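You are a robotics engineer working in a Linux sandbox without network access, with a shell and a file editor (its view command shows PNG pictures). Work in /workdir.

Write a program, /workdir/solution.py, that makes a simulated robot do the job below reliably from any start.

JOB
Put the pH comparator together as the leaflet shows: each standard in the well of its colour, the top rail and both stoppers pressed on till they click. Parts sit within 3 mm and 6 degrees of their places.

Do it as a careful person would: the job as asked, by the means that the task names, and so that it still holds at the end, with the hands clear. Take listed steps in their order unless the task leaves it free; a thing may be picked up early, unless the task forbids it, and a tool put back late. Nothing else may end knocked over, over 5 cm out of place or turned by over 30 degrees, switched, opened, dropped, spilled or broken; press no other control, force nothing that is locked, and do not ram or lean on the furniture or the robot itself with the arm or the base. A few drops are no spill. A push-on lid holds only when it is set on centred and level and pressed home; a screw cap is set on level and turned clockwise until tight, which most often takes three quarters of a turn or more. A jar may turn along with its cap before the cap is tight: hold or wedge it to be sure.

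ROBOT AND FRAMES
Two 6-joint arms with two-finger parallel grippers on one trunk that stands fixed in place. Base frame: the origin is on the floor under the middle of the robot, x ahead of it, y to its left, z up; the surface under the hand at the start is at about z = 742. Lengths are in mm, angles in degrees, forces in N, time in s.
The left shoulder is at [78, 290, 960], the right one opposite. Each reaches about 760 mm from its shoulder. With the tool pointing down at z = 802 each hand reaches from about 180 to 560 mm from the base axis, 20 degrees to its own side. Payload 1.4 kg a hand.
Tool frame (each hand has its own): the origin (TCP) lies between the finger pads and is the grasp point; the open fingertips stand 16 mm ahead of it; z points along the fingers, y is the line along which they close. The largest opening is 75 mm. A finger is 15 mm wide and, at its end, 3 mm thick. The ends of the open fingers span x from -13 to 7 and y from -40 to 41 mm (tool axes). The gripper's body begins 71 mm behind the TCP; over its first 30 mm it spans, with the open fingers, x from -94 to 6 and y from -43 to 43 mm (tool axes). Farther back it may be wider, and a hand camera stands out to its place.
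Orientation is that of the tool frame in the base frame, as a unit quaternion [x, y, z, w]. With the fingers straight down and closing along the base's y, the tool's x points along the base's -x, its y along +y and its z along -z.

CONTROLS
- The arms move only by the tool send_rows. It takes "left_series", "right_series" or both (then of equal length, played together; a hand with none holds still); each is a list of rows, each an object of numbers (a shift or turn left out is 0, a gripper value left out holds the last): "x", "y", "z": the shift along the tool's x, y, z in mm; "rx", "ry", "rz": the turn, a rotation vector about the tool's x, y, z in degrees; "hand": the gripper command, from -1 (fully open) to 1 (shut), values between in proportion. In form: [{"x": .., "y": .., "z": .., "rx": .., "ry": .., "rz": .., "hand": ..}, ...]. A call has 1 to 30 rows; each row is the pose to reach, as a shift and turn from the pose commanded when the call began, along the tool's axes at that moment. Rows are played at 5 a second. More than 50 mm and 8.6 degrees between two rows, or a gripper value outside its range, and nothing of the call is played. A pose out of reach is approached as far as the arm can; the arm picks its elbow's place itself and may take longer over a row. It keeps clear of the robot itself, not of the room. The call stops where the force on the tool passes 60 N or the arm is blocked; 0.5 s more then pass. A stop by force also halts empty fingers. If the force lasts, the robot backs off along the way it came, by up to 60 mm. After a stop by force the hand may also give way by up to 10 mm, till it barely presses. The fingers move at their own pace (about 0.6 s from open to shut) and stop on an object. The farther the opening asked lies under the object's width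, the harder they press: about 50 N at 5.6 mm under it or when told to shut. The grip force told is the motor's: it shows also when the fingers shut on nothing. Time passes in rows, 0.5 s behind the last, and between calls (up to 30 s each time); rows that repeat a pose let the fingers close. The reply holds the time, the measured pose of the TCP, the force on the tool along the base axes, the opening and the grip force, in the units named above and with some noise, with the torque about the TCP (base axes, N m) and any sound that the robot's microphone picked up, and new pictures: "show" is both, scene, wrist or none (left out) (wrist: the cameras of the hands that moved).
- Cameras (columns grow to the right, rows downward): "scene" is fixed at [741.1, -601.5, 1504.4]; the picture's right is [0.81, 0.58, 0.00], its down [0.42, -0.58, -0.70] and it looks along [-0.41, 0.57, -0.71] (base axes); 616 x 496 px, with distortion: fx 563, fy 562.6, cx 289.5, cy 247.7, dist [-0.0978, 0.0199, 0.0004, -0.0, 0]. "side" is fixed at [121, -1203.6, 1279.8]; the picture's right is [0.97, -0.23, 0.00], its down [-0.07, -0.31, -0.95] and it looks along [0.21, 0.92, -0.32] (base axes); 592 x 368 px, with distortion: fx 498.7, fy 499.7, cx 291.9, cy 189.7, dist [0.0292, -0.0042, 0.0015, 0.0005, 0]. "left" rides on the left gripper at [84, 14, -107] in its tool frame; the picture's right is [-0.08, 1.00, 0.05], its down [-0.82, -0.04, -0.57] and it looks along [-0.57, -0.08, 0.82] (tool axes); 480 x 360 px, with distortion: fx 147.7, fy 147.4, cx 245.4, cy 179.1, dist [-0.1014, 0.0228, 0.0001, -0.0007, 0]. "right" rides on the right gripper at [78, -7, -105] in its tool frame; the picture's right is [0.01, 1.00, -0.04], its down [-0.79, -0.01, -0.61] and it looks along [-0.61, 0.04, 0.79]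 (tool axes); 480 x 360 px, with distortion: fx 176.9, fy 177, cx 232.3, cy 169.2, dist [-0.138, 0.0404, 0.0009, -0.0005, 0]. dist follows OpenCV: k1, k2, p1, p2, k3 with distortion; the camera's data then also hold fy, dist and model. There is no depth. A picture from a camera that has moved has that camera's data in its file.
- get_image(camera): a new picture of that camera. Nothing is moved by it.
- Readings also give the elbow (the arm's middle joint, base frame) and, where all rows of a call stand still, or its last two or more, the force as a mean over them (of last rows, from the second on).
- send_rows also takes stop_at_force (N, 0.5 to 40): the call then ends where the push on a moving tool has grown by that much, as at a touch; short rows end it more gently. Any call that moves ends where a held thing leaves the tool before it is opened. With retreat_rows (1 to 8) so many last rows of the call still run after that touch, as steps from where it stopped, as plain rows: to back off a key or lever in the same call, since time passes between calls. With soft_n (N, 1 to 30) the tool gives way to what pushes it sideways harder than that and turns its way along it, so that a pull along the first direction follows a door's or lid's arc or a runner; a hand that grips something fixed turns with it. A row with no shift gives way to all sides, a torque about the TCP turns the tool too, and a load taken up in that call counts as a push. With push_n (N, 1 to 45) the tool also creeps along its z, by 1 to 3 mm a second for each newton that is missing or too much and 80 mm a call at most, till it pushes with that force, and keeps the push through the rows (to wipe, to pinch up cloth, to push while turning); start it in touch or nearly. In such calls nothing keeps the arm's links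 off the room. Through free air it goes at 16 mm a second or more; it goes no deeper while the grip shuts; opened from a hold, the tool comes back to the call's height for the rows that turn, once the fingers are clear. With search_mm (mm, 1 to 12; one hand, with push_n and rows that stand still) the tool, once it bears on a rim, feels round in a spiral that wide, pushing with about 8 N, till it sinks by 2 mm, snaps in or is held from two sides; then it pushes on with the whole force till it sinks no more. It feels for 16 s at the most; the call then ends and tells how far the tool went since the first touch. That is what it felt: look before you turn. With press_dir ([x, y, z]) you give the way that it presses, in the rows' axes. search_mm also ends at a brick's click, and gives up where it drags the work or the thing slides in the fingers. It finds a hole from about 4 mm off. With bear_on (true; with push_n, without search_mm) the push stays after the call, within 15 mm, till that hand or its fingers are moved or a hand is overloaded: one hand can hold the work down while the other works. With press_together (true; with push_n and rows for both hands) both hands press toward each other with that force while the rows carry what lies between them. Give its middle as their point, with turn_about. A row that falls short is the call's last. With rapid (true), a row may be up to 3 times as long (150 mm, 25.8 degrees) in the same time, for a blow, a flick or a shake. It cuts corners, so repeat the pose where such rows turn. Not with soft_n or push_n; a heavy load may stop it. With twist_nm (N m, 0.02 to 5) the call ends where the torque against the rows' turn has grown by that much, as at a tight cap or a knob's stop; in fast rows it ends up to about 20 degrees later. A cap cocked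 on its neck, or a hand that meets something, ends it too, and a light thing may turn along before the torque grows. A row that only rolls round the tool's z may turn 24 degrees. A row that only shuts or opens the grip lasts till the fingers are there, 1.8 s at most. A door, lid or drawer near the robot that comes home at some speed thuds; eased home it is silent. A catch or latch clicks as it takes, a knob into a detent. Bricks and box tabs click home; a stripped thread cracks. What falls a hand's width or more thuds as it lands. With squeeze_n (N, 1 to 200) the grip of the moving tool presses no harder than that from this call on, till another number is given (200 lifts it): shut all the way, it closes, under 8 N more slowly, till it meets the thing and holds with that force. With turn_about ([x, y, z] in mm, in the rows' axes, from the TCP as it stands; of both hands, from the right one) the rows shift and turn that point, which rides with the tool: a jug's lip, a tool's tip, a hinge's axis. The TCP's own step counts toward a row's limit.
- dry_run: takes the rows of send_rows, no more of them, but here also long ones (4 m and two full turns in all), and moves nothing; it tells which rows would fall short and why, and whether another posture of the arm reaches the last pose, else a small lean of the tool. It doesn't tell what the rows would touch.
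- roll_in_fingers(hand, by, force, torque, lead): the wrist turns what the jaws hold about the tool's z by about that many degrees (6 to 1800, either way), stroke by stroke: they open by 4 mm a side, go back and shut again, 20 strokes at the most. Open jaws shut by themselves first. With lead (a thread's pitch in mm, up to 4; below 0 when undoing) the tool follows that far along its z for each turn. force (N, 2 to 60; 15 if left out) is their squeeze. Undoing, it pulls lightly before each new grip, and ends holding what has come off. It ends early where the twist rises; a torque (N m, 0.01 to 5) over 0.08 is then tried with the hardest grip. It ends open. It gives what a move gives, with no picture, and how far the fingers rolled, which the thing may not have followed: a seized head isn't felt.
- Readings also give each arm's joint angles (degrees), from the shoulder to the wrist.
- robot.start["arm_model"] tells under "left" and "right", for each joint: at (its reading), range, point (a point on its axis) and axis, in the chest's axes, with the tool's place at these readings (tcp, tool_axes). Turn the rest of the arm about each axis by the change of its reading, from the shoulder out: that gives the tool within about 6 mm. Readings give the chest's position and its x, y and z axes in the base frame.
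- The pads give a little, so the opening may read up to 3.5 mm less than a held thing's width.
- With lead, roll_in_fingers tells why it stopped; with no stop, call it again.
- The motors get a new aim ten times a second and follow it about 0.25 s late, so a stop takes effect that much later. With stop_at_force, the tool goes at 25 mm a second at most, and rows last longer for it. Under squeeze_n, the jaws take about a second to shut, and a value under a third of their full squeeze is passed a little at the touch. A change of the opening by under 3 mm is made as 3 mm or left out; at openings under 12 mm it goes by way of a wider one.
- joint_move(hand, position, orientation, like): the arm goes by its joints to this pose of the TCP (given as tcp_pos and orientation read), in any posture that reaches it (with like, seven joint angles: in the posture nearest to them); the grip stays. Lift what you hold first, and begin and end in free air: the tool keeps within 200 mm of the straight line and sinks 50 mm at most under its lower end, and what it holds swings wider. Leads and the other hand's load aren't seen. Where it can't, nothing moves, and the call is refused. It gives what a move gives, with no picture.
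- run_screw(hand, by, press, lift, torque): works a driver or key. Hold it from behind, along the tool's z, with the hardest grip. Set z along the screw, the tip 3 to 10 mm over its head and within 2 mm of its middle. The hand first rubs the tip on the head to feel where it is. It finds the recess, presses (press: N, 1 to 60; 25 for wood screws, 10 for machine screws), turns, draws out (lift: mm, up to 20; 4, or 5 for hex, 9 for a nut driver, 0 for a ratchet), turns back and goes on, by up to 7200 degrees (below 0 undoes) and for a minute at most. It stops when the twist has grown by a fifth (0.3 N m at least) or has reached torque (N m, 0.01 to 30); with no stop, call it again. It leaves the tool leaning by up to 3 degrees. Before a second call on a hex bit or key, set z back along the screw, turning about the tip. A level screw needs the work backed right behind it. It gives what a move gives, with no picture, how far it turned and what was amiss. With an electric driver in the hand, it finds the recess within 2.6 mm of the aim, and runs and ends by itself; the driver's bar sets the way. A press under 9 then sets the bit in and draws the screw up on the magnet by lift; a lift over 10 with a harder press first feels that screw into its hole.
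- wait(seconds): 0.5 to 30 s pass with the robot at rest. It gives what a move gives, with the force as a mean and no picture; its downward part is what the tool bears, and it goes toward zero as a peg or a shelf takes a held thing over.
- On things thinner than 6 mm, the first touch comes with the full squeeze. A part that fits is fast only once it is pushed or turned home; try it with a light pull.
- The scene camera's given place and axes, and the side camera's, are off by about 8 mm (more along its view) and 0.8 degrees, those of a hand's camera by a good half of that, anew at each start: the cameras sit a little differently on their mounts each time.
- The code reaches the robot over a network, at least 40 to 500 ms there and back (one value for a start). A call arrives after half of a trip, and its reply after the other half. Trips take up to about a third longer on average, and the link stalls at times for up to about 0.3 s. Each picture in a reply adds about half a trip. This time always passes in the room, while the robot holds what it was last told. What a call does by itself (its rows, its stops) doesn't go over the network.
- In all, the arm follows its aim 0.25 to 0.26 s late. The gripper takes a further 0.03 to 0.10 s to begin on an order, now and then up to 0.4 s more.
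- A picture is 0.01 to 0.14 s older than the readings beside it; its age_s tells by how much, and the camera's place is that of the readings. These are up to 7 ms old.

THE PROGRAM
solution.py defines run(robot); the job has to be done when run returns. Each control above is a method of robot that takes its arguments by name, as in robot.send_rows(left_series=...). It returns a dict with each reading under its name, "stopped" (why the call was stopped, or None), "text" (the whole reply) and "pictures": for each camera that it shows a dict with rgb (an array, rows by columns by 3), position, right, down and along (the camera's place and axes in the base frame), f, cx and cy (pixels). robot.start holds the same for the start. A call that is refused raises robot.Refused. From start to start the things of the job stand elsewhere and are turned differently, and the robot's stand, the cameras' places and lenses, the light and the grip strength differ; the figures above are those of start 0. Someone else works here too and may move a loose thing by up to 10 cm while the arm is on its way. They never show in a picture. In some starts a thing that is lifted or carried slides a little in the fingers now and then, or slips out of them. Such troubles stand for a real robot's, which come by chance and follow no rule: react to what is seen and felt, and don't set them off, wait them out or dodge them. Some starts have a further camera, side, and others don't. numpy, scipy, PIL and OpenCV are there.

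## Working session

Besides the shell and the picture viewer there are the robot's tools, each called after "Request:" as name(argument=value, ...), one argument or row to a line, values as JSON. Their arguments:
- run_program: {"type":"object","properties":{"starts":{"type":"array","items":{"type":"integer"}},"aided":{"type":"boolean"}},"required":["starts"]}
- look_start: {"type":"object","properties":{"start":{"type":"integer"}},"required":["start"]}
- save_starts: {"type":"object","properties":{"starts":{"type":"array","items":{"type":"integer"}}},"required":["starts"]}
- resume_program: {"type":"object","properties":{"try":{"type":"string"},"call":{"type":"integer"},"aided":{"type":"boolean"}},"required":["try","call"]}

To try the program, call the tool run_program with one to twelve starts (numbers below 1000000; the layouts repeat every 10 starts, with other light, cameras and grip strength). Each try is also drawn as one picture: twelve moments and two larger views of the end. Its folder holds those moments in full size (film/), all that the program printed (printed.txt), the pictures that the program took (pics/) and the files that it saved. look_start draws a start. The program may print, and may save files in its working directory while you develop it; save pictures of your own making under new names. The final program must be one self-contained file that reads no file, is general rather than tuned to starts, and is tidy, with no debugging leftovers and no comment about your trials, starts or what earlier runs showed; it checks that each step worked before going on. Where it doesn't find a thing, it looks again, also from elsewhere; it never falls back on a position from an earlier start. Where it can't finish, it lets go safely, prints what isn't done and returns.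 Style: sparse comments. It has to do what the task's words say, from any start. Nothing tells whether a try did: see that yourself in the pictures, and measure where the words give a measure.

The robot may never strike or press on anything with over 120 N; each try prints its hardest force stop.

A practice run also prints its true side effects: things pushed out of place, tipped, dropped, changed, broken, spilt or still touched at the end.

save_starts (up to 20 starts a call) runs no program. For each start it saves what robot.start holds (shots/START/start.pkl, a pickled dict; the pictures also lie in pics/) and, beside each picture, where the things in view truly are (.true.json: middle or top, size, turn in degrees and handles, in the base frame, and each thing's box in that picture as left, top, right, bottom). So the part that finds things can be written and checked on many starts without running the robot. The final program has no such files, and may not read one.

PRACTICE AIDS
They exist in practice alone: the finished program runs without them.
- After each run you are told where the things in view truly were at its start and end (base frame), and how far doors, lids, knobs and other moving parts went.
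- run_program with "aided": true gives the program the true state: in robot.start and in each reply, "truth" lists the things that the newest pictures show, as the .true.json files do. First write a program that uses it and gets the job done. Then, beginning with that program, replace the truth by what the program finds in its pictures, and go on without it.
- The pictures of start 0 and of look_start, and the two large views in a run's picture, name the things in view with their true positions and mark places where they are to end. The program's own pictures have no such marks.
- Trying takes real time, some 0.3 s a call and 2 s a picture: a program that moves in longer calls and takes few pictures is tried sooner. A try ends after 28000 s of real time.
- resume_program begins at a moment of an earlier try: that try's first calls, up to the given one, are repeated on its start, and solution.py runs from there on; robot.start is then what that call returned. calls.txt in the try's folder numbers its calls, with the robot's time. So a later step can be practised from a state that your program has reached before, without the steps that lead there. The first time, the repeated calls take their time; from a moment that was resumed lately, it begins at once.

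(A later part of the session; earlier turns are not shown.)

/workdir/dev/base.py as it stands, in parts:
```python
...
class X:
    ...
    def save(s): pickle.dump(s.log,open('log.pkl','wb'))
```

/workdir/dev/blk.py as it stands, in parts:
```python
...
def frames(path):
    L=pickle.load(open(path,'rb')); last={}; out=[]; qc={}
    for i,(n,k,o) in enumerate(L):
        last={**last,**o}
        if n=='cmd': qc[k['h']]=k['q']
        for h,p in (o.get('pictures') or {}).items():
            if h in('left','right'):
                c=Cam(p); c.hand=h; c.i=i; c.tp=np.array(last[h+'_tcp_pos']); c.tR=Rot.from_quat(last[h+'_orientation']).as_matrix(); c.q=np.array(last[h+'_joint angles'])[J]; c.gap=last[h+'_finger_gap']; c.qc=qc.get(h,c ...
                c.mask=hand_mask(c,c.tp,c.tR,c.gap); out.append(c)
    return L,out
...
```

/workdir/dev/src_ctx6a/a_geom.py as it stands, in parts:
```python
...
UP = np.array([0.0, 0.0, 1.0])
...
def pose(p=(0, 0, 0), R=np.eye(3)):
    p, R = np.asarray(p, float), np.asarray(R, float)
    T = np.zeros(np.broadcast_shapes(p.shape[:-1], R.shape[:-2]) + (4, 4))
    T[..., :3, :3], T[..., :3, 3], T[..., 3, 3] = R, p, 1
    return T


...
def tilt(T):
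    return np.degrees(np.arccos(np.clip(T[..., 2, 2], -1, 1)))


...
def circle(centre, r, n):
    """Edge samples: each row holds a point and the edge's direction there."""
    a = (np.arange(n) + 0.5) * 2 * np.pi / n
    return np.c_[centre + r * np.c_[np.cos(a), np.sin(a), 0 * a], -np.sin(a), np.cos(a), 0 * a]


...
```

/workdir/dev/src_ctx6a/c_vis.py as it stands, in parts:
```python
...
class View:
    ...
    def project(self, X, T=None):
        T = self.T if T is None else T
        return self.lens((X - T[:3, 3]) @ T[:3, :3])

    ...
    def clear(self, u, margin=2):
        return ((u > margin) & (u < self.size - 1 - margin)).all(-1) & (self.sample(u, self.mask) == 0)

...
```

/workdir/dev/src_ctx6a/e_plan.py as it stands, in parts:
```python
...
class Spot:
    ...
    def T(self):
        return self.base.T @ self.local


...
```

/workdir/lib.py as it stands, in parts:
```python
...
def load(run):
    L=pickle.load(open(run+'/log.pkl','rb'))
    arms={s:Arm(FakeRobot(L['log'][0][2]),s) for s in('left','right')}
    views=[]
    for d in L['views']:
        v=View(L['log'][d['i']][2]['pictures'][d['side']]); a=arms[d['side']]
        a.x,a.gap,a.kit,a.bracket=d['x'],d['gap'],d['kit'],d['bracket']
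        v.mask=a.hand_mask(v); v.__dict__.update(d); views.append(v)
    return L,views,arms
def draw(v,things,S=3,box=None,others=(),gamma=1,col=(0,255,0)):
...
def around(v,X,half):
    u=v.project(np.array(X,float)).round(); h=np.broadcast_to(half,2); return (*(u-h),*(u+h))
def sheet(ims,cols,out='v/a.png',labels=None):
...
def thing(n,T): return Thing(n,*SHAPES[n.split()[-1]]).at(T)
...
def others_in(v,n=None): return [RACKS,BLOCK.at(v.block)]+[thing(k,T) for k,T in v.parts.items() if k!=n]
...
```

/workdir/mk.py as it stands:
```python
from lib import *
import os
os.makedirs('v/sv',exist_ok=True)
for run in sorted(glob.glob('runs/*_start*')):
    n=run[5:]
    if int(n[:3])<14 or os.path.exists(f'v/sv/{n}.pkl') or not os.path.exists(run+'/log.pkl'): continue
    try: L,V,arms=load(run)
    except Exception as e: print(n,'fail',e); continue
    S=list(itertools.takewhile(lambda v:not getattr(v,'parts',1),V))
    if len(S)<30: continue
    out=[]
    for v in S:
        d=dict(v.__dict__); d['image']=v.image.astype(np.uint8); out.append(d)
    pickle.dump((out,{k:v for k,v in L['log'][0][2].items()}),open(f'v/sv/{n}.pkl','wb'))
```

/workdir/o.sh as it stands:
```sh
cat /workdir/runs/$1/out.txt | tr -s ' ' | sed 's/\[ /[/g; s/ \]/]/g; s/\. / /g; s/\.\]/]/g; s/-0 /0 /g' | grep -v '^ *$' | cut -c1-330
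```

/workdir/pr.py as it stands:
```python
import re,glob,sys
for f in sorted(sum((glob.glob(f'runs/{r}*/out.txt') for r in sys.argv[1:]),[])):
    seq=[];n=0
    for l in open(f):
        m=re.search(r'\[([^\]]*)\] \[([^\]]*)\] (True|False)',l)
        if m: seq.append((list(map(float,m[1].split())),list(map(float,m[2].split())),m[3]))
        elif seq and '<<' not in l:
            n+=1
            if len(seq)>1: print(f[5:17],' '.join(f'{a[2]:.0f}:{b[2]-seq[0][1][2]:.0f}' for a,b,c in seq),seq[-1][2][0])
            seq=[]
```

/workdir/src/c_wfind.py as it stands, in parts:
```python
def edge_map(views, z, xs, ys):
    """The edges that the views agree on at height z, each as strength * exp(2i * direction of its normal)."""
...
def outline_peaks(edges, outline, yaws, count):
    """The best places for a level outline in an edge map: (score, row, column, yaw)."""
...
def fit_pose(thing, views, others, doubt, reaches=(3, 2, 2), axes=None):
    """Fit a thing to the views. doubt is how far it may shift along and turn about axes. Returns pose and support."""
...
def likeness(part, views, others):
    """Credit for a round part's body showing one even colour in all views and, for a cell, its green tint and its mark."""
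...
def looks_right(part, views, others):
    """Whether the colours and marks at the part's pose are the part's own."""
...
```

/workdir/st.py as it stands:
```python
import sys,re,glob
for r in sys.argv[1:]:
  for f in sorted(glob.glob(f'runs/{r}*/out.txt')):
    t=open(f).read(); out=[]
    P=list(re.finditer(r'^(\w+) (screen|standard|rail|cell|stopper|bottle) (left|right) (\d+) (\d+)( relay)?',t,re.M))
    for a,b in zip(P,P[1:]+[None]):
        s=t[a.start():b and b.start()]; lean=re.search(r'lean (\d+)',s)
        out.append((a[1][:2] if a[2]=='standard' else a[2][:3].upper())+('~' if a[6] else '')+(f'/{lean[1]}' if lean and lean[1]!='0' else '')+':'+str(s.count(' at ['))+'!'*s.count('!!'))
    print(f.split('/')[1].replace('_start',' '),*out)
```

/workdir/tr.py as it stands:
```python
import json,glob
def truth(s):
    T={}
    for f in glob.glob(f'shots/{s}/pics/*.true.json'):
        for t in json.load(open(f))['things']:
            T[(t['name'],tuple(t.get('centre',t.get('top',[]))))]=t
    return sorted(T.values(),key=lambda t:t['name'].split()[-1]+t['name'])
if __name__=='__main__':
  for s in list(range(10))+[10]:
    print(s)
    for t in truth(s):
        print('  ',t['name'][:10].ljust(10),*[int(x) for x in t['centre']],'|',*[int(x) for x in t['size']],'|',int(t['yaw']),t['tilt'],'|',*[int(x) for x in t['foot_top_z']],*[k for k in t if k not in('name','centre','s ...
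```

Request:
run_program(
  starts=[23,27,31,25,29,32],
)

```text
start 23: the program ran to its end; ended at 1860 s after 702 calls; force stops 0; side effects: none; picture: runs/031_start23/film.png
truly, at the start (base frame, mm): green standard middle [438.0, 276.0, 782.0], turned 120.0 degrees; purple standard middle [562.0, 246.0, 782.0], turned -86.0 degrees; orange standard middle [558.0, 306.0, 782.0], turned -140.0 degrees; blue standard middle [604.0, 336.0, 782.0], turned 45.0 degrees; red standard middle [486.0, 323.0, 782.0], turned -20.0 degrees; teal standard middle [496.0, 266.0, 782.0], turned -31.0 degrees; yellow standard middle [451.0, 239.0, 782.0], turned 77.0 degrees; opal screen middle [490.0, -255.0, 781.0], turned 107.0 degrees; comparator cell middle [543.0, -324.0, 777.0], turned 74.0 degrees; comparator cell middle [440.0, -342.0, 770.0], turned 47.0 degrees; indicator bottle middle [630.0, -398.0, 773.0], turned 150.0 degrees; top rail middle [501.0, 215.0, 760.0], turned 6.0 degrees; cell stopper middle [526.0, -164.0, 762.0], turned 165.0 degrees; cell stopper middle [425.0, -122.0, 755.0], turned -49.0 degrees
truly, at the end (base frame, mm): green standard middle [635.0, 10.0, 789.0], turned 118.0 degrees; purple standard middle [638.0, -79.0, 789.0], turned -147.0 degrees; orange standard middle [632.0, 69.0, 789.0], turned -141.0 degrees; blue standard middle [637.0, -49.0, 789.0], turned 34.0 degrees; red standard middle [631.0, 99.0, 789.0], turned -21.0 degrees; teal standard middle [636.0, -20.0, 789.0], turned -42.0 degrees; yellow standard middle [634.0, 39.0, 789.0], turned 77.0 degrees; opal screen middle [650.0, 11.0, 788.0], turned -88.0 degrees; comparator cell middle [594.0, 23.0, 785.0], turned 112.0 degrees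; comparator cell middle [592.0, 82.0, 785.0], turned 94.0 degrees; indicator bottle middle [598.0, -58.0, 787.0], turned -171.0 degrees; top rail middle [635.0, 10.0, 821.0], turned -88.0 degrees; cell stopper middle [594.0, 23.0, 811.0], turned -157.0 degrees; cell stopper middle [592.0, 82.0, 811.0], turned -61.0 degrees
yellow standard middle cell cpu 98 pics 125

start 27: the program ran to its end; ended at 368 s after 144 calls; force stops 0; side effects: none; picture: runs/031_start27/film.png
truly, at the start (base frame, mm): green standard middle [472.0, 45.0, 768.0], turned 61.0 degrees; purple standard middle [528.0, 38.0, 768.0], turned 63.0 degrees; orange standard middle [472.0, 135.0, 768.0], turned -129.0 degrees; blue standard middle [396.0, 71.0, 768.0], turned 177.0 degrees; red standard middle [423.0, 113.0, 768.0], turned 40.0 degrees; teal standard middle [592.0, 92.0, 768.0], turned 168.0 degrees; yellow standard middle [533.0, 127.0, 768.0], turned 70.0 degrees; opal screen middle [355.0, -434.0, 767.0], turned 83.0 degrees; comparator cell middle [376.0, -578.0, 756.0], turned 18.0 degrees; comparator cell middle [423.0, -366.0, 764.0], turned -118.0 degrees; indicator bottle middle [483.0, -545.0, 766.0], turned -101.0 degrees; top rail middle [416.0, -106.0, 752.0], turned -83.0 degrees; cell stopper middle [324.0, -269.0, 741.0], turned 39.0 degrees; cell stopper middle [308.0, -523.0, 748.0], turned -28.0 degrees; brown work board middle [503.0, -202.0, 744.0], turned -97.0 degrees; comparator block middle [528.0, -205.0, 773.0], turned -97.0 degrees
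truly, at the end (base frame, mm): green standard middle [472.0, 45.0, 768.0], turned 61.0 degrees; purple standard middle [528.0, 38.0, 768.0], turned 63.0 degrees; orange standard middle [472.0, 135.0, 768.0], turned -129.0 degrees; blue standard middle [396.0, 71.0, 768.0], turned 177.0 degrees; red standard middle [423.0, 113.0, 768.0], turned 40.0 degrees; teal standard middle [592.0, 92.0, 768.0], turned 168.0 degrees; yellow standard middle [533.0, 127.0, 768.0], turned 70.0 degrees; opal screen middle [355.0, -434.0, 767.0], turned 83.0 degrees; comparator cell middle [376.0, -578.0, 756.0], turned 18.0 degrees; comparator cell middle [423.0, -366.0, 764.0], turned -118.0 degrees; indicator bottle middle [483.0, -545.0, 766.0], turned -101.0 degrees; top rail middle [416.0, -106.0, 752.0], turned -83.0 degrees; cell stopper middle [324.0, -269.0, 741.0], turned 39.0 degrees; cell stopper middle [308.0, -523.0, 748.0], turned -28.0 degrees; comparator block middle [528.0, -205.0, 773.0], turned -97.0 degrees
opal screen purple standard cpu 80 pics 58

start 31: the program ran to its end; ended at 1882 s after 681 calls; force stops 0; side effects: none; picture: runs/031_start31/film.png
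truly, at the start (base frame, mm): green standard middle [527.0, 326.0, 770.0], turned -56.0 degrees; purple standard middle [563.0, 368.0, 770.0], turned 59.0 degrees; orange standard middle [464.0, 378.0, 770.0], turned 34.0 degrees; blue standard middle [519.0, 386.0, 770.0], turned -36.0 degrees; red standard middle [416.0, 311.0, 770.0], turned -153.0 degrees; teal standard middle [383.0, 365.0, 770.0], turned 88.0 degrees; yellow standard middle [472.0, 318.0, 770.0], turned -47.0 degrees; opal screen middle [482.0, -166.0, 769.0], turned 98.0 degrees; comparator cell middle [452.0, -141.0, 765.0], turned 152.0 degrees; comparator cell middle [546.0, -194.0, 765.0], turned 168.0 degrees; indicator bottle middle [604.0, -293.0, 761.0], turned 162.0 degrees; top rail middle [419.0, 170.0, 751.0], turned 108.0 degrees; cell stopper middle [674.0, -158.0, 750.0], turned -10.0 degrees; cell stopper middle [544.0, -299.0, 743.0], turned -167.0 degrees
truly, at the end (base frame, mm): green standard middle [604.0, 96.0, 777.0], turned -46.0 degrees; purple standard middle [617.0, 8.0, 777.0], turned 57.0 degrees; orange standard middle [596.0, 155.0, 777.0], turned 33.0 degrees; blue standard middle [612.0, 38.0, 777.0], turned -36.0 degrees; red standard middle [592.0, 185.0, 777.0], turned -130.0 degrees; teal standard middle [609.0, 67.0, 777.0], turned 59.0 degrees; yellow standard middle [600.0, 126.0, 777.0], turned -37.0 degrees; opal screen middle [619.0, 98.0, 776.0], turned 98.0 degrees; comparator cell middle [555.0, 165.0, 773.0], turned -178.0 degrees; comparator cell middle [563.0, 106.0, 773.0], turned -153.0 degrees; indicator bottle middle [574.0, 25.0, 775.0], turned -168.0 degrees; top rail middle [604.0, 97.0, 809.0], turned 98.0 degrees; cell stopper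 middle [563.0, 106.0, 799.0], turned 25.0 degrees; cell stopper middle [555.0, 165.0, 799.0], turned -104.0 degrees
DONE cpu 117 pics 132

start 25: the program ran to its end; ended at 1260 s after 510 calls; force stops 0; side effects: none; picture: runs/031_start25/film.png
truly, at the start (base frame, mm): green standard middle [335.0, 217.0, 783.0], turned 12.0 degrees; purple standard middle [400.0, 162.0, 783.0], turned -66.0 degrees; orange standard middle [457.0, 169.0, 783.0], turned -68.0 degrees; blue standard middle [463.0, 211.0, 783.0], turned -41.0 degrees; red standard middle [401.0, 203.0, 783.0], turned -50.0 degrees; teal standard middle [342.0, 155.0, 783.0], turned -113.0 degrees; yellow standard middle [507.0, 238.0, 783.0], turned 179.0 degrees; opal screen middle [404.0, -339.0, 782.0], turned 97.0 degrees; comparator cell middle [352.0, -188.0, 778.0], turned -4.0 degrees; comparator cell middle [509.0, -337.0, 778.0], turned 38.0 degrees; indicator bottle middle [513.0, -471.0, 773.0], turned -177.0 degrees; top rail middle [398.0, -69.0, 766.0], turned 97.0 degrees; cell stopper middle [430.0, -306.0, 762.0], turned -54.0 degrees; cell stopper middle [536.0, -245.0, 762.0], turned 114.0 degrees
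truly, at the end (base frame, mm): green standard middle [534.0, -68.0, 790.0], turned -38.0 degrees; purple standard middle [546.0, -160.0, 790.0], turned -126.0 degrees; orange standard middle [526.0, -8.0, 790.0], turned -47.0 degrees; blue standard middle [542.0, -130.0, 790.0], turned -91.0 degrees; red standard middle [523.0, 23.0, 790.0], turned -10.0 degrees; teal standard middle [538.0, -99.0, 790.0], turned -163.0 degrees; yellow standard middle [530.0, -39.0, 790.0], turned 179.0 degrees; opal screen middle [549.0, -66.0, 789.0], turned -83.0 degrees; comparator cell middle [484.0, 3.0, 785.0], turned -4.0 degrees; comparator cell middle [491.0, -58.0, 785.0], turned 68.0 degrees; indicator bottle middle [501.0, -143.0, 788.0], turned -137.0 degrees; top rail middle [534.0, -69.0, 823.0], turned -83.0 degrees; cell stopper middle [484.0, 3.0, 812.0], turned -13.0 degrees; cell stopper middle [491.0, -58.0, 812.0], turned -137.0 degrees
DONE cpu 79 pics 109

start 29: the program ran to its end; ended at 1491 s after 587 calls; force stops 0; side effects: none; picture: runs/031_start29/film.png
truly, at the start (base frame, mm): green standard middle [478.0, 34.0, 772.0], turned -117.0 degrees; purple standard middle [596.0, 16.0, 772.0], turned -5.0 degrees; orange standard middle [537.0, 25.0, 772.0], turned -94.0 degrees; blue standard middle [463.0, 89.0, 772.0], turned 154.0 degrees; red standard middle [603.0, 107.0, 772.0], turned 154.0 degrees; teal standard middle [665.0, 70.0, 772.0], turned -161.0 degrees; yellow standard middle [547.0, 89.0, 772.0], turned 173.0 degrees; opal screen middle [397.0, -474.0, 771.0], turned 81.0 degrees; comparator cell middle [465.0, -401.0, 767.0], turned -130.0 degrees; comparator cell middle [384.0, -369.0, 767.0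], turned -36.0 degrees; indicator bottle middle [458.0, -519.0, 770.0], turned -126.0 degrees; top rail middle [447.0, -191.0, 755.0], turned 76.0 degrees; cell stopper middle [392.0, -250.0, 751.0], turned -67.0 degrees; cell stopper middle [438.0, -483.0, 751.0], turned -135.0 degrees; brown work board middle [561.0, -236.0, 746.0], turned -99.0 degrees; comparator block middle [586.0, -240.0, 777.0], turned -99.0 degrees
truly, at the end (base frame, mm): green standard middle [604.0, -243.0, 780.0], turned -167.0 degrees; purple standard middle [590.0, -338.0, 780.0], turned -55.0 degrees; orange standard middle [614.0, -180.0, 780.0], turned -124.0 degrees; blue standard middle [595.0, -306.0, 780.0], turned 105.0 degrees; red standard middle [619.0, -148.0, 780.0], turned 125.0 degrees; teal standard middle [599.0, -274.0, 780.0], turned 148.0 degrees; yellow standard middle [609.0, -211.0, 780.0], turned 123.0 degrees; opal screen middle [620.0, -246.0, 779.0], turned -99.0 degrees; comparator cell middle [565.0, -220.0, 775.0], turned -109.0 degrees; comparator cell middle [574.0, -157.0, 775.0], turned 4.0 degrees; indicator bottle middle [551.0, -307.0, 778.0], turned -95.0 degrees; top rail middle [604.0, -243.0, 814.0], turned 81.0 degrees; cell stopper middle [574.0, -157.0, 803.0], turned -38.0 degrees; cell stopper middle [565.0, -220.0, 803.0], turned -85.0 degrees
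DONE cpu 96 pics 123

start 32: the program ran to its end; ended at 1510 s after 619 calls; force stops 0; side effects: none; picture: runs/031_start32/film.png
truly, at the start (base frame, mm): green standard middle [553.0, 108.0, 766.0], turned 160.0 degrees; purple standard middle [452.0, 87.0, 766.0], turned 24.0 degrees; orange standard middle [503.0, 59.0, 766.0], turned -43.0 degrees; blue standard middle [510.0, 146.0, 766.0], turned -131.0 degrees; red standard middle [566.0, 144.0, 766.0], turned 142.0 degrees; teal standard middle [464.0, 126.0, 766.0], turned 79.0 degrees; yellow standard middle [608.0, 164.0, 766.0], turned -37.0 degrees; opal screen middle [436.0, -397.0, 766.0], turned 88.0 degrees; comparator cell middle [464.0, -494.0, 762.0], turned 161.0 degrees; comparator cell middle [416.0, -218.0, 762.0], turned -73.0 degrees; indicator bottle middle [550.0, -542.0, 757.0], turned 23.0 degrees; top rail middle [453.0, -158.0, 751.0], turned 88.0 degrees; cell stopper middle [537.0, -327.0, 747.0], turned -16.0 degrees; cell stopper middle [486.0, -244.0, 747.0], turned 77.0 degrees; brown work board middle [561.0, -155.0, 742.0], turned -92.0 degrees; comparator block middle [585.0, -156.0, 771.0], turned -92.0 degrees
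truly, at the end (base frame, mm): green standard middle [603.0, -156.0, 774.0], turned 119.0 degrees; purple standard middle [599.0, -246.0, 774.0], turned -26.0 degrees; orange standard middle [605.0, -97.0, 774.0], turned -83.0 degrees; blue standard middle [600.0, -217.0, 774.0], turned 179.0 degrees; red standard middle [606.0, -67.0, 774.0], turned 111.0 degrees; teal standard middle [601.0, -186.0, 774.0], turned 28.0 degrees; yellow standard middle [604.0, -126.0, 774.0], turned -106.0 degrees; opal screen middle [618.0, -158.0, 773.0], turned -92.0 degrees; comparator cell middle [566.0, -80.0, 769.0], turned -149.0 degrees; comparator cell middle [563.0, -140.0, 769.0], turned -73.0 degrees; indicator bottle middle [559.0, -222.0, 772.0], turned 53.0 degrees; top rail middle [602.0, -157.0, 806.0], turned 88.0 degrees; cell stopper middle [563.0, -140.0, 796.0], turned 24.0 degrees; cell stopper middle [566.0, -80.0, 796.0], turned 118.0 degrees
DONE cpu 107 pics 125
```

```bash
cd /workdir && mkdir -p dev/src_ctx6b && cp src/*.py dev/src_ctx6b/; cat > an.sh <<'E'
python3 st.py $1
for d in runs/$1*; do echo "== ${d#runs/} snaps $(grep -c 'heard: snap' $d/out.txt)"; sh o.sh ${d#runs/} | grep -oE '(!!|[a-z]+ [a-z]+: (it|the|no)|[a-z]+ hand:|found|heard: [^s]|regrip|Stopped|Not in|Trace).*' | cut -c1-90 | uniq -c | head -${2:-12} | tr -s ' ' | tr '\n' '|'; echo; done
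E
sh an.sh 031; python3 pr.py 031 | cut -c1-110
```

```text
031 23 SCR/27:2 pu~:1 pu:1 bl:1 te:2 gr:12! gr:2 ye:1 or:1 re:1 RAI/15:1 CEL:2 CEL:2 STO:1 STO:1 BOT:2
031 25 SCR/6:1 pu:1 bl:3 te:3 gr:1 ye:1 or:1 re:1 RAI:1 CEL:1 CEL:1 STO:1 STO:1 BOT:1
031 27
031 29 SCR/9:2 pu:7 bl:2 te~/8:1 te:5 gr:1 ye:3 or:2 re:3 RAI/6:1 CEL:3 CEL:1 STO:1 STO:1 BOT:1
031 31 SCR/6:1 pu:6 bl:1 te:1 gr:1 ye:2 or:1 re:2 RAI/9:2 CEL:4! CEL:1 CEL:1 STO:2 STO~:1 STO:1 BOT:2
031 32 SCR/12:1 pu:1 bl:3 te:1 gr:4 ye~:1 ye:1 or:1 re:6 RAI/6:1 CEL:1 CEL:6 STO:0 STO:1 STO:1 BOT:1
== 031_start23 snaps 3
 1 !! it won't go in| 1 Not in place: yellow standard, middle cell|
== 031_start25 snaps 3

== 031_start27 snaps 0
 1 Stopped: the outer cell is nowhere to be seen.| 1 Not in place: opal screen, purple standard, blue standard, teal standard, green standard, |
== 031_start29 snaps 3
 1 regrip [1.4 3.8 2.7 -0.7 0.4 -0] |
== 031_start31 snaps 3
 1 !! its place is no longer under it| 1 found [-95 1 24] 0 0| 1 found [-170 -104 9] 0 6|
== 031_start32 snaps 3
 1 middle stopper: it wasn't between the fingers| 1 found [-102 -127 9] 0 0|
031_start23/ 8:0 13:-2 19:-3 20:-6 24:-9 28:-17 31:-19 T
031_start23/ 8:0 14:-2 T
031_start23/ 6:0 11:-2 14:-4 T
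031_start25/ 9:0 13:-1 18:-2 19:-2 24:-4 26:-8 28:-11 32:-12 36:-12 38:-14 T
031_start25/ 5:0 9:-1 15:-2 19:-2 23:-3 26:-5 30:-10 32:-11 35:-12 T
031_start25/ 4:0 8:-1 12:-2 14:-3 18:-4 21:-5 24:-5 27:-9 30:-13 32:-14 37:-15 T
031_start29/ 10:0 14:-1 17:-2 20:-3 T
031_start29/ 8:0 14:-2 13:-2 19:-4 T
031_start29/ 11:0 12:-1 15:-2 18:-4 22:-5 T
031_start31/ 6:0 10:-2 T
031_start32/ 9:0 10:-2 14:-3 T
031_start32/ 9:0 13:-2 T
```

```bash
cd /workdir && export OMP_NUM_THREADS=1 OPENBLAS_NUM_THREADS=1; python3 mk.py; cat > t.py <<'E'
from lib import *
L,V,arms=load('runs/031_start27')
S=[v for v in V if not v.parts]
first=V[len(S)]
ims=[];lab=[]
th=thing('cell',pose((-120,-383,-7.7)))
oth=others_in(first); print({k:T[:3,3].round() for k,T in first.parts.items() if 'stand' not in k})
for W in S,V[len(S):]:
    near=sorted((v for v in W if v.clear(v.project(th.middle))),key=lambda v:norm(v.eye-th.middle))[:6]
    for v in near: ims.append(draw(v,[th],5,around(v,th.middle,21),gamma=2.5,col=(255,0,0))); lab.append(f'{v.i} {v.support:.2f} {norm(v.eye-th.middle):.0f}')
    xs,ys=np.arange(-290,148),np.arange(-560,480)
    print([(k,round(s,2),xs[i],ys[j]) for k,(s,i,j,_) in enumerate(outline_peaks(edge_map(W,48.3-7.7,xs,ys),circle(0,9.2,64),[0],300)) if abs(xs[i]+120)<20 and abs(ys[j]+383)<20])
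    print(fit_pose(th,near,oth,(3,3,0,0,0,10))[1],looks_right(th,near,oth),likeness(th,near,oth))
sheet(ims,6,labels=lab)
E
python3 t.py;  sh o.sh 031_start23 | sed -n '/green st/,/yellow/p' | cut -c1-200 | sed 's/in hand//'; sh o.sh 031_start23 | tail -15 | tr '\n' '|'
```

```text
021_start4 fail 'right'
{'opal screen': array([-157., -245.,   -0.]), 'top rail': array([-137.,   84.,    3.]), 'middle cell': array([ -98., -170.,   -0.]), 'middle stopper': array([-208.,  -87.,   -8.]), 'outer stopper': array([-191., -337.,    0.]), 'indicator bottle': array([ -18., -337.,    0.])}
[(37, np.float32(0.19), np.int64(-120), np.int64(-381)), (202, np.float32(0.11), np.int64(-139), np.int64(-382)), (253, np.float32(0.1), np.int64(-127), np.int64(-368)), (264, np.float32(0.1), np.int64(-104), np.int64(-368))]
0.25349929380651387 True 0.054454119877798995
[(42, np.float32(0.23), np.int64(-119), np.int64(-382)), (72, np.float32(0.2), np.int64(-137), np.int64(-384)), (299, np.float32(0.1), np.int64(-136), np.int64(-370))]
0.27302277058473895 True 0.03334752225762154
green standard left 45 8 0.4 check [-0.1 0.2 0] 0.58 0.62 0.8 gap 13.0 off [-0.9 -0.4 -0.3]
 lean 0 0.7 
  [0.1 0.3 0.2 0.4 -0.1 -0.1] 0.47 0.7 2.3 0.9 1.7 0.9 at [-1.5 0.2 20.4] then [-1.2 -3.1 16.7] 18 [-0.4 0.2 4.7] 
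  [0.1 0 0.2 0.2 -0.1 -0.1] 0.48 0.69 0.8 at [-2.2 0.4 20.4] then [-0.4 -0.3 17] 18 [-2.6 0.7 3.5] 
  [0 0.2 0.2 0.1 -0.1 -0.1] 0.48 0.69 2.2 1.3 1.1 1.7 0.9 at [-1.1 -1.7 21.1] then [5.2 -8.6 18.2] 18 [3.2 -1.7 3.9] 
  [0.1 -0.7 0.3 0 -0.1 -0] 0.49 0.66 1.3 1.8 2.6 1.5 0.7 at [0 1.2 21] then [0.1 -0.8 17.6] 18 [-1.7 0.4 4] 
  [0.2 0.6 0.1 0.4 0 -0.2] 0.54 0.67 1.7 1.6 2.0 0.9 at [-0.3 -0.2 20.2] then [5.5 -4 18.4] 18 [1.3 -1.3 3.8] 
  [0.2 0.6 0.2 0.3 0 -0.1] 0.51 0.68 0.7 at [-2.3 0.6 22.1] then [-0.4 -2.6 18.3] 18 [-6 3.5 2.1] 
  [0.1 0.1 0.3 -0.1 -0.2 0] 0.52 0.67 1.5 1.4 1.1 1.8 2.4 1.0 at [-1 -1.6 23.1] then [2.9 -4.4 18.4] 18 [-1.2 -0.2 4.3] 
  [0.2 -0.2 0.2 0.2 0 -0.1] 0.54 0.69 0.6 at [-0.9 2.4 22.5] then [0.3 -0.9 17.6] 18 [-2 0.6 4.1] 
  [0.2 0.3 0.2 0.3 -0.1 -0.1] 0.46 0.68 3.0 1.1 1.3 1.1 1.9 2.2 1.8 1.9 0.9 at [2.1 0.2 20.1] then [8 -3.5 18.7] 18 [-3.9 1.4 6.3] 
  [0.2 0.3 0.2 0.1 0 -0.1] 0.52 0.68 1.5 1.7 1.4 1.1 0.3 at [-0.8 0 21] then [3.6 -6.2 18.2] 18 [1 -0.2 4.2] 
  [0.2 0.6 0.2 0.2 0 -0.1] 0.5 0.67 3.1 2.5 2.5 2.8 3.2 2.7 0.7 at [-3.5 0.7 21.9] then [0.4 -1.7 18.2] 18 [-4.1 1.4 3.2] !! it won't go in
 lean 0 1.6 
  [0.2 -0.2 0.2 -0.1 -0.1 0] 0.61 0.69 1.4 0.2 at [-0.6 0.7 15.6] then [-3.2 0.7 4.6] 12 [-2 0.7 1.7] then [-1.3 -1.3 -0.1] 12 [0.1 -0.4 1.7] 
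 released, block [4 -0.7 0.3]
green standard left 45 9 1.8 check [-0.6 -1 -0] 0.59 0.69 4.5 1.7 1.5 gap 13.0 off [-0.8 1.4 0.8]
 lean 0 1.4 
  [0.1 0 0.3 0.1 -0.1 -0.1] 0.45 0.69 2.8 2.4 0.5 at [-0.4 0.3 21.4] then [1 0.6 17.4] 18 [-2.3 0.5 3.4] 
  [0.1 0 0.3 0 -0.1 0] 0.48 0.69 2.9 2.3 3.2 0.6 at [-1.4 1 21.2] then [-0.4 0.3 12.3] 18 [-0.2 -0.3 1.4] then [-1 -1 -0.3] 18 [-0.5 -0.3 2] 
 released, block [4.8 -0.8 0.2]
 lifts [-0.2 -0.2] 0.52 0.69
yellow standard left 39 7 0.5 check [-0.3 0.2 -0] 0.6 0.63 0.9 gap 13.0 off [-0.5 -0.1 0.9]
 lifts [0.2 0.2] 0.45 0.69| lifts [0 0] 0.5 0.58| lifts [-0.1 -0.1] 0.48 0.58| lifts [0 -0] 0.5 0.58| lifts [0 0] 0.53 0.58| lifts [5.2 5.2] 0.53 0.58| lifts [0 -0] 0.63 0.58| lifts [0.1 0.1] 0.57 0.58| lifts [-0.2 -0.1] 0.52 0.58| lifts [3.1 3.1] 0.39 0.58| lifts [0 0] 0.39 0.58| lifts [-0.1 -0.1] 0.65 0.58| lifts [-0.1 -0.1] 0.62 0.58| lifts [-0.1 -0.1] 0.36 0.58|Not in place: yellow standard, middle cell|
```

View /workdir/v/a.png

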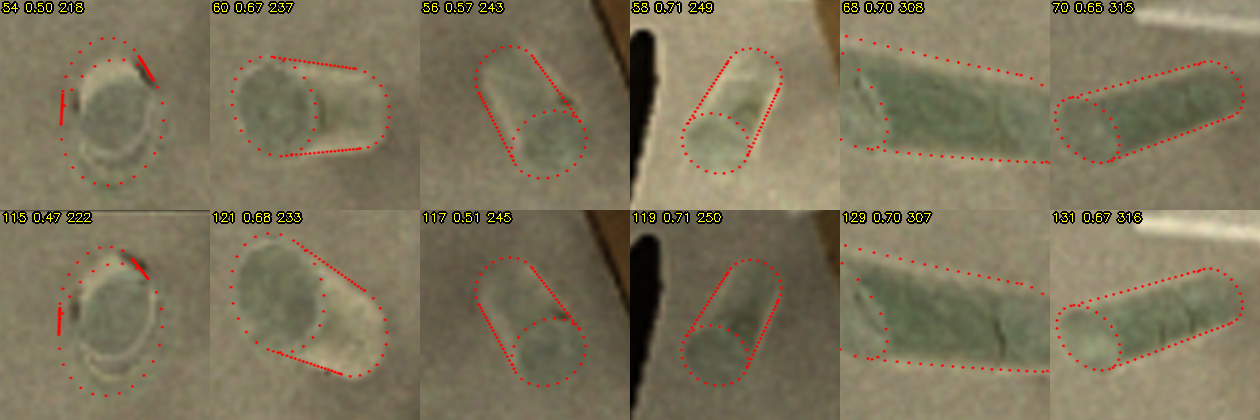

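```bash
cd /workdir && export OMP_NUM_THREADS=1 OPENBLAS_NUM_THREADS=1; rm -f v/sv/022_start4.pkl; python3 st.py 026; cat > dr.py <<'E'
from lib import *
for pat in sys.argv[1:]:
  rows=[]
  for run in sorted(glob.glob(f'runs/{pat}_start*')):
    L=pickle.load(open(run+'/log.pkl','rb')); M=L['moves']
    iss=lambda m:len(m['cmd'])==10 and abs(m['cmd'][3,5]-m['cmd'][-1,5]-1.4)<0.01
    for a,b,c in zip(M,M[1:],M[2:]):
        gap=L['log'][a['i']][2][a['side']+'_finger_gap']
        if iss(a) and not iss(b) and b['i']==a['i']+1 and 12<gap<15:
            foot=inv(a['tool'])@np.r_[a['tool'][:3,3]+a['tool'][:3,2]*7-[0,0,48],1]
            d=(b['tool']@foot-a['tool']@foot)[:3]; y=a['tool'][:3,1]; x=np.cross(y,UP)
            rows.append(np.r_[d@x,d@y,d[2],a['q'][2],180-tilt(a['tool']),b['q']-a['q'],b['cmd'][-1]-a['cmd'][-1],b['force'][2]])
  R=np.array(rows); np.save('v/dr'+pat[:3].replace('[','')+'.npy',R)
  for lo,hi in((0,45),(45,55),(55,70),(70,140)):
    r=R[(R[:,3]>=lo)&(R[:,3]<hi)]; ok=r[:,2]<-6.3
    if ok.any(): print(pat,lo,len(r),'in',round(ok.mean(),2),'pitch',r[:,4].mean().round(),'drift in',r[ok,:3].mean(0).round(1),r[ok,:3].std(0).round(1),'out',np.median(r[~ok,:3],0).round(1),'dq',r[ok,5:11].mean(0))
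E
python3 dr.py '02[67]' 031
```

```text
026 1 SCR/6:7 pu:1 bl:2 te:1 gr:3! gr:1 ye:1 or:1 re:1 RAI/9:1 CEL:1 CEL:2 STO:1 STO:1 BOT:1
026 5 SCR/6:1 pu:1 bl:2 te:1 gr:1 ye:1 or:1 re:1 RAI:1 CEL:1 CEL:1 STO:1 STO:1 BOT:1
026 6 SCR:1 pu:2 bl:2 te:1 gr:2 ye:1 or:1 re:1 RAI:1 CEL:2 CEL:1 STO:1 STO:1 BOT:1
026 8 SCR:5! SCR:2! SCR:1 pu:1 bl:2 te:2 gr:1 ye:1 or:1 re:1 RAI:1 CEL:1 CEL:1 STO:0 STO:1 STO:1 BOT:1
026 9 SCR/9:3 pu:2 bl:1 te~:1 te:1 gr:1 ye:1 or:1 re:1 RAI/6:0! RAI~/36:1 RAI:0 RAI~/36:1! RAI/9:1 CEL:1 CEL:1 STO:1 STO:1 BOT:1
02[67] 0 4 in 0.25 pitch 46.0 drift in [ 0.1 -0.  -7. ] [0. 0. 0.] out [ 1.9 -1.4 -2.3] dq [-0.01  0.27  1.21 -1.58 -0.07  0.01]
02[67] 45 37 in 0.54 pitch 36.0 drift in [ 0.5 -0.1 -8.6] [0.7 0.5 2.5] out [ 1.2 -0.5 -4.5] dq [-0.03  0.5   1.03 -1.61 -0.07 -0.08]
02[67] 55 28 in 0.57 pitch 29.0 drift in [ 0.5 -0.2 -7.9] [0.6 0.3 0.9] out [ 0.8 -0.5 -4.2] dq [-0.02  0.48  1.   -1.6  -0.06 -0.06]
02[67] 70 39 in 0.79 pitch 34.0 drift in [ 0.5 -0.2 -7.7] [0.4 0.4 0.8] out [ 1.3  0.1 -4.3] dq [-0.05  0.77  0.66 -1.54 -0.09 -0.08]
031 45 31 in 0.16 pitch 42.0 drift in [ 0.  -1.2 -7.6] [0.4 0.9 0.5] out [ 1.4 -2.7 -3.2] dq [ 0.18  0.21  1.44 -1.84  0.17  0.08]
031 55 17 in 0.41 pitch 29.0 drift in [ 0.2 -0.1 -7.9] [0.5 0.9 1.1] out [ 0.4 -0.5 -4.5] dq [ 0.1   0.52  0.93 -1.51  0.2   0.03]
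031 70 40 in 0.32 pitch 40.0 drift in [-0.1  0.6 -8.4] [0.8 0.7 1. ] out [ 2.5  1.9 -3.3] dq [ 0.15  0.77  0.82 -1.69  0.16  0.06]
```

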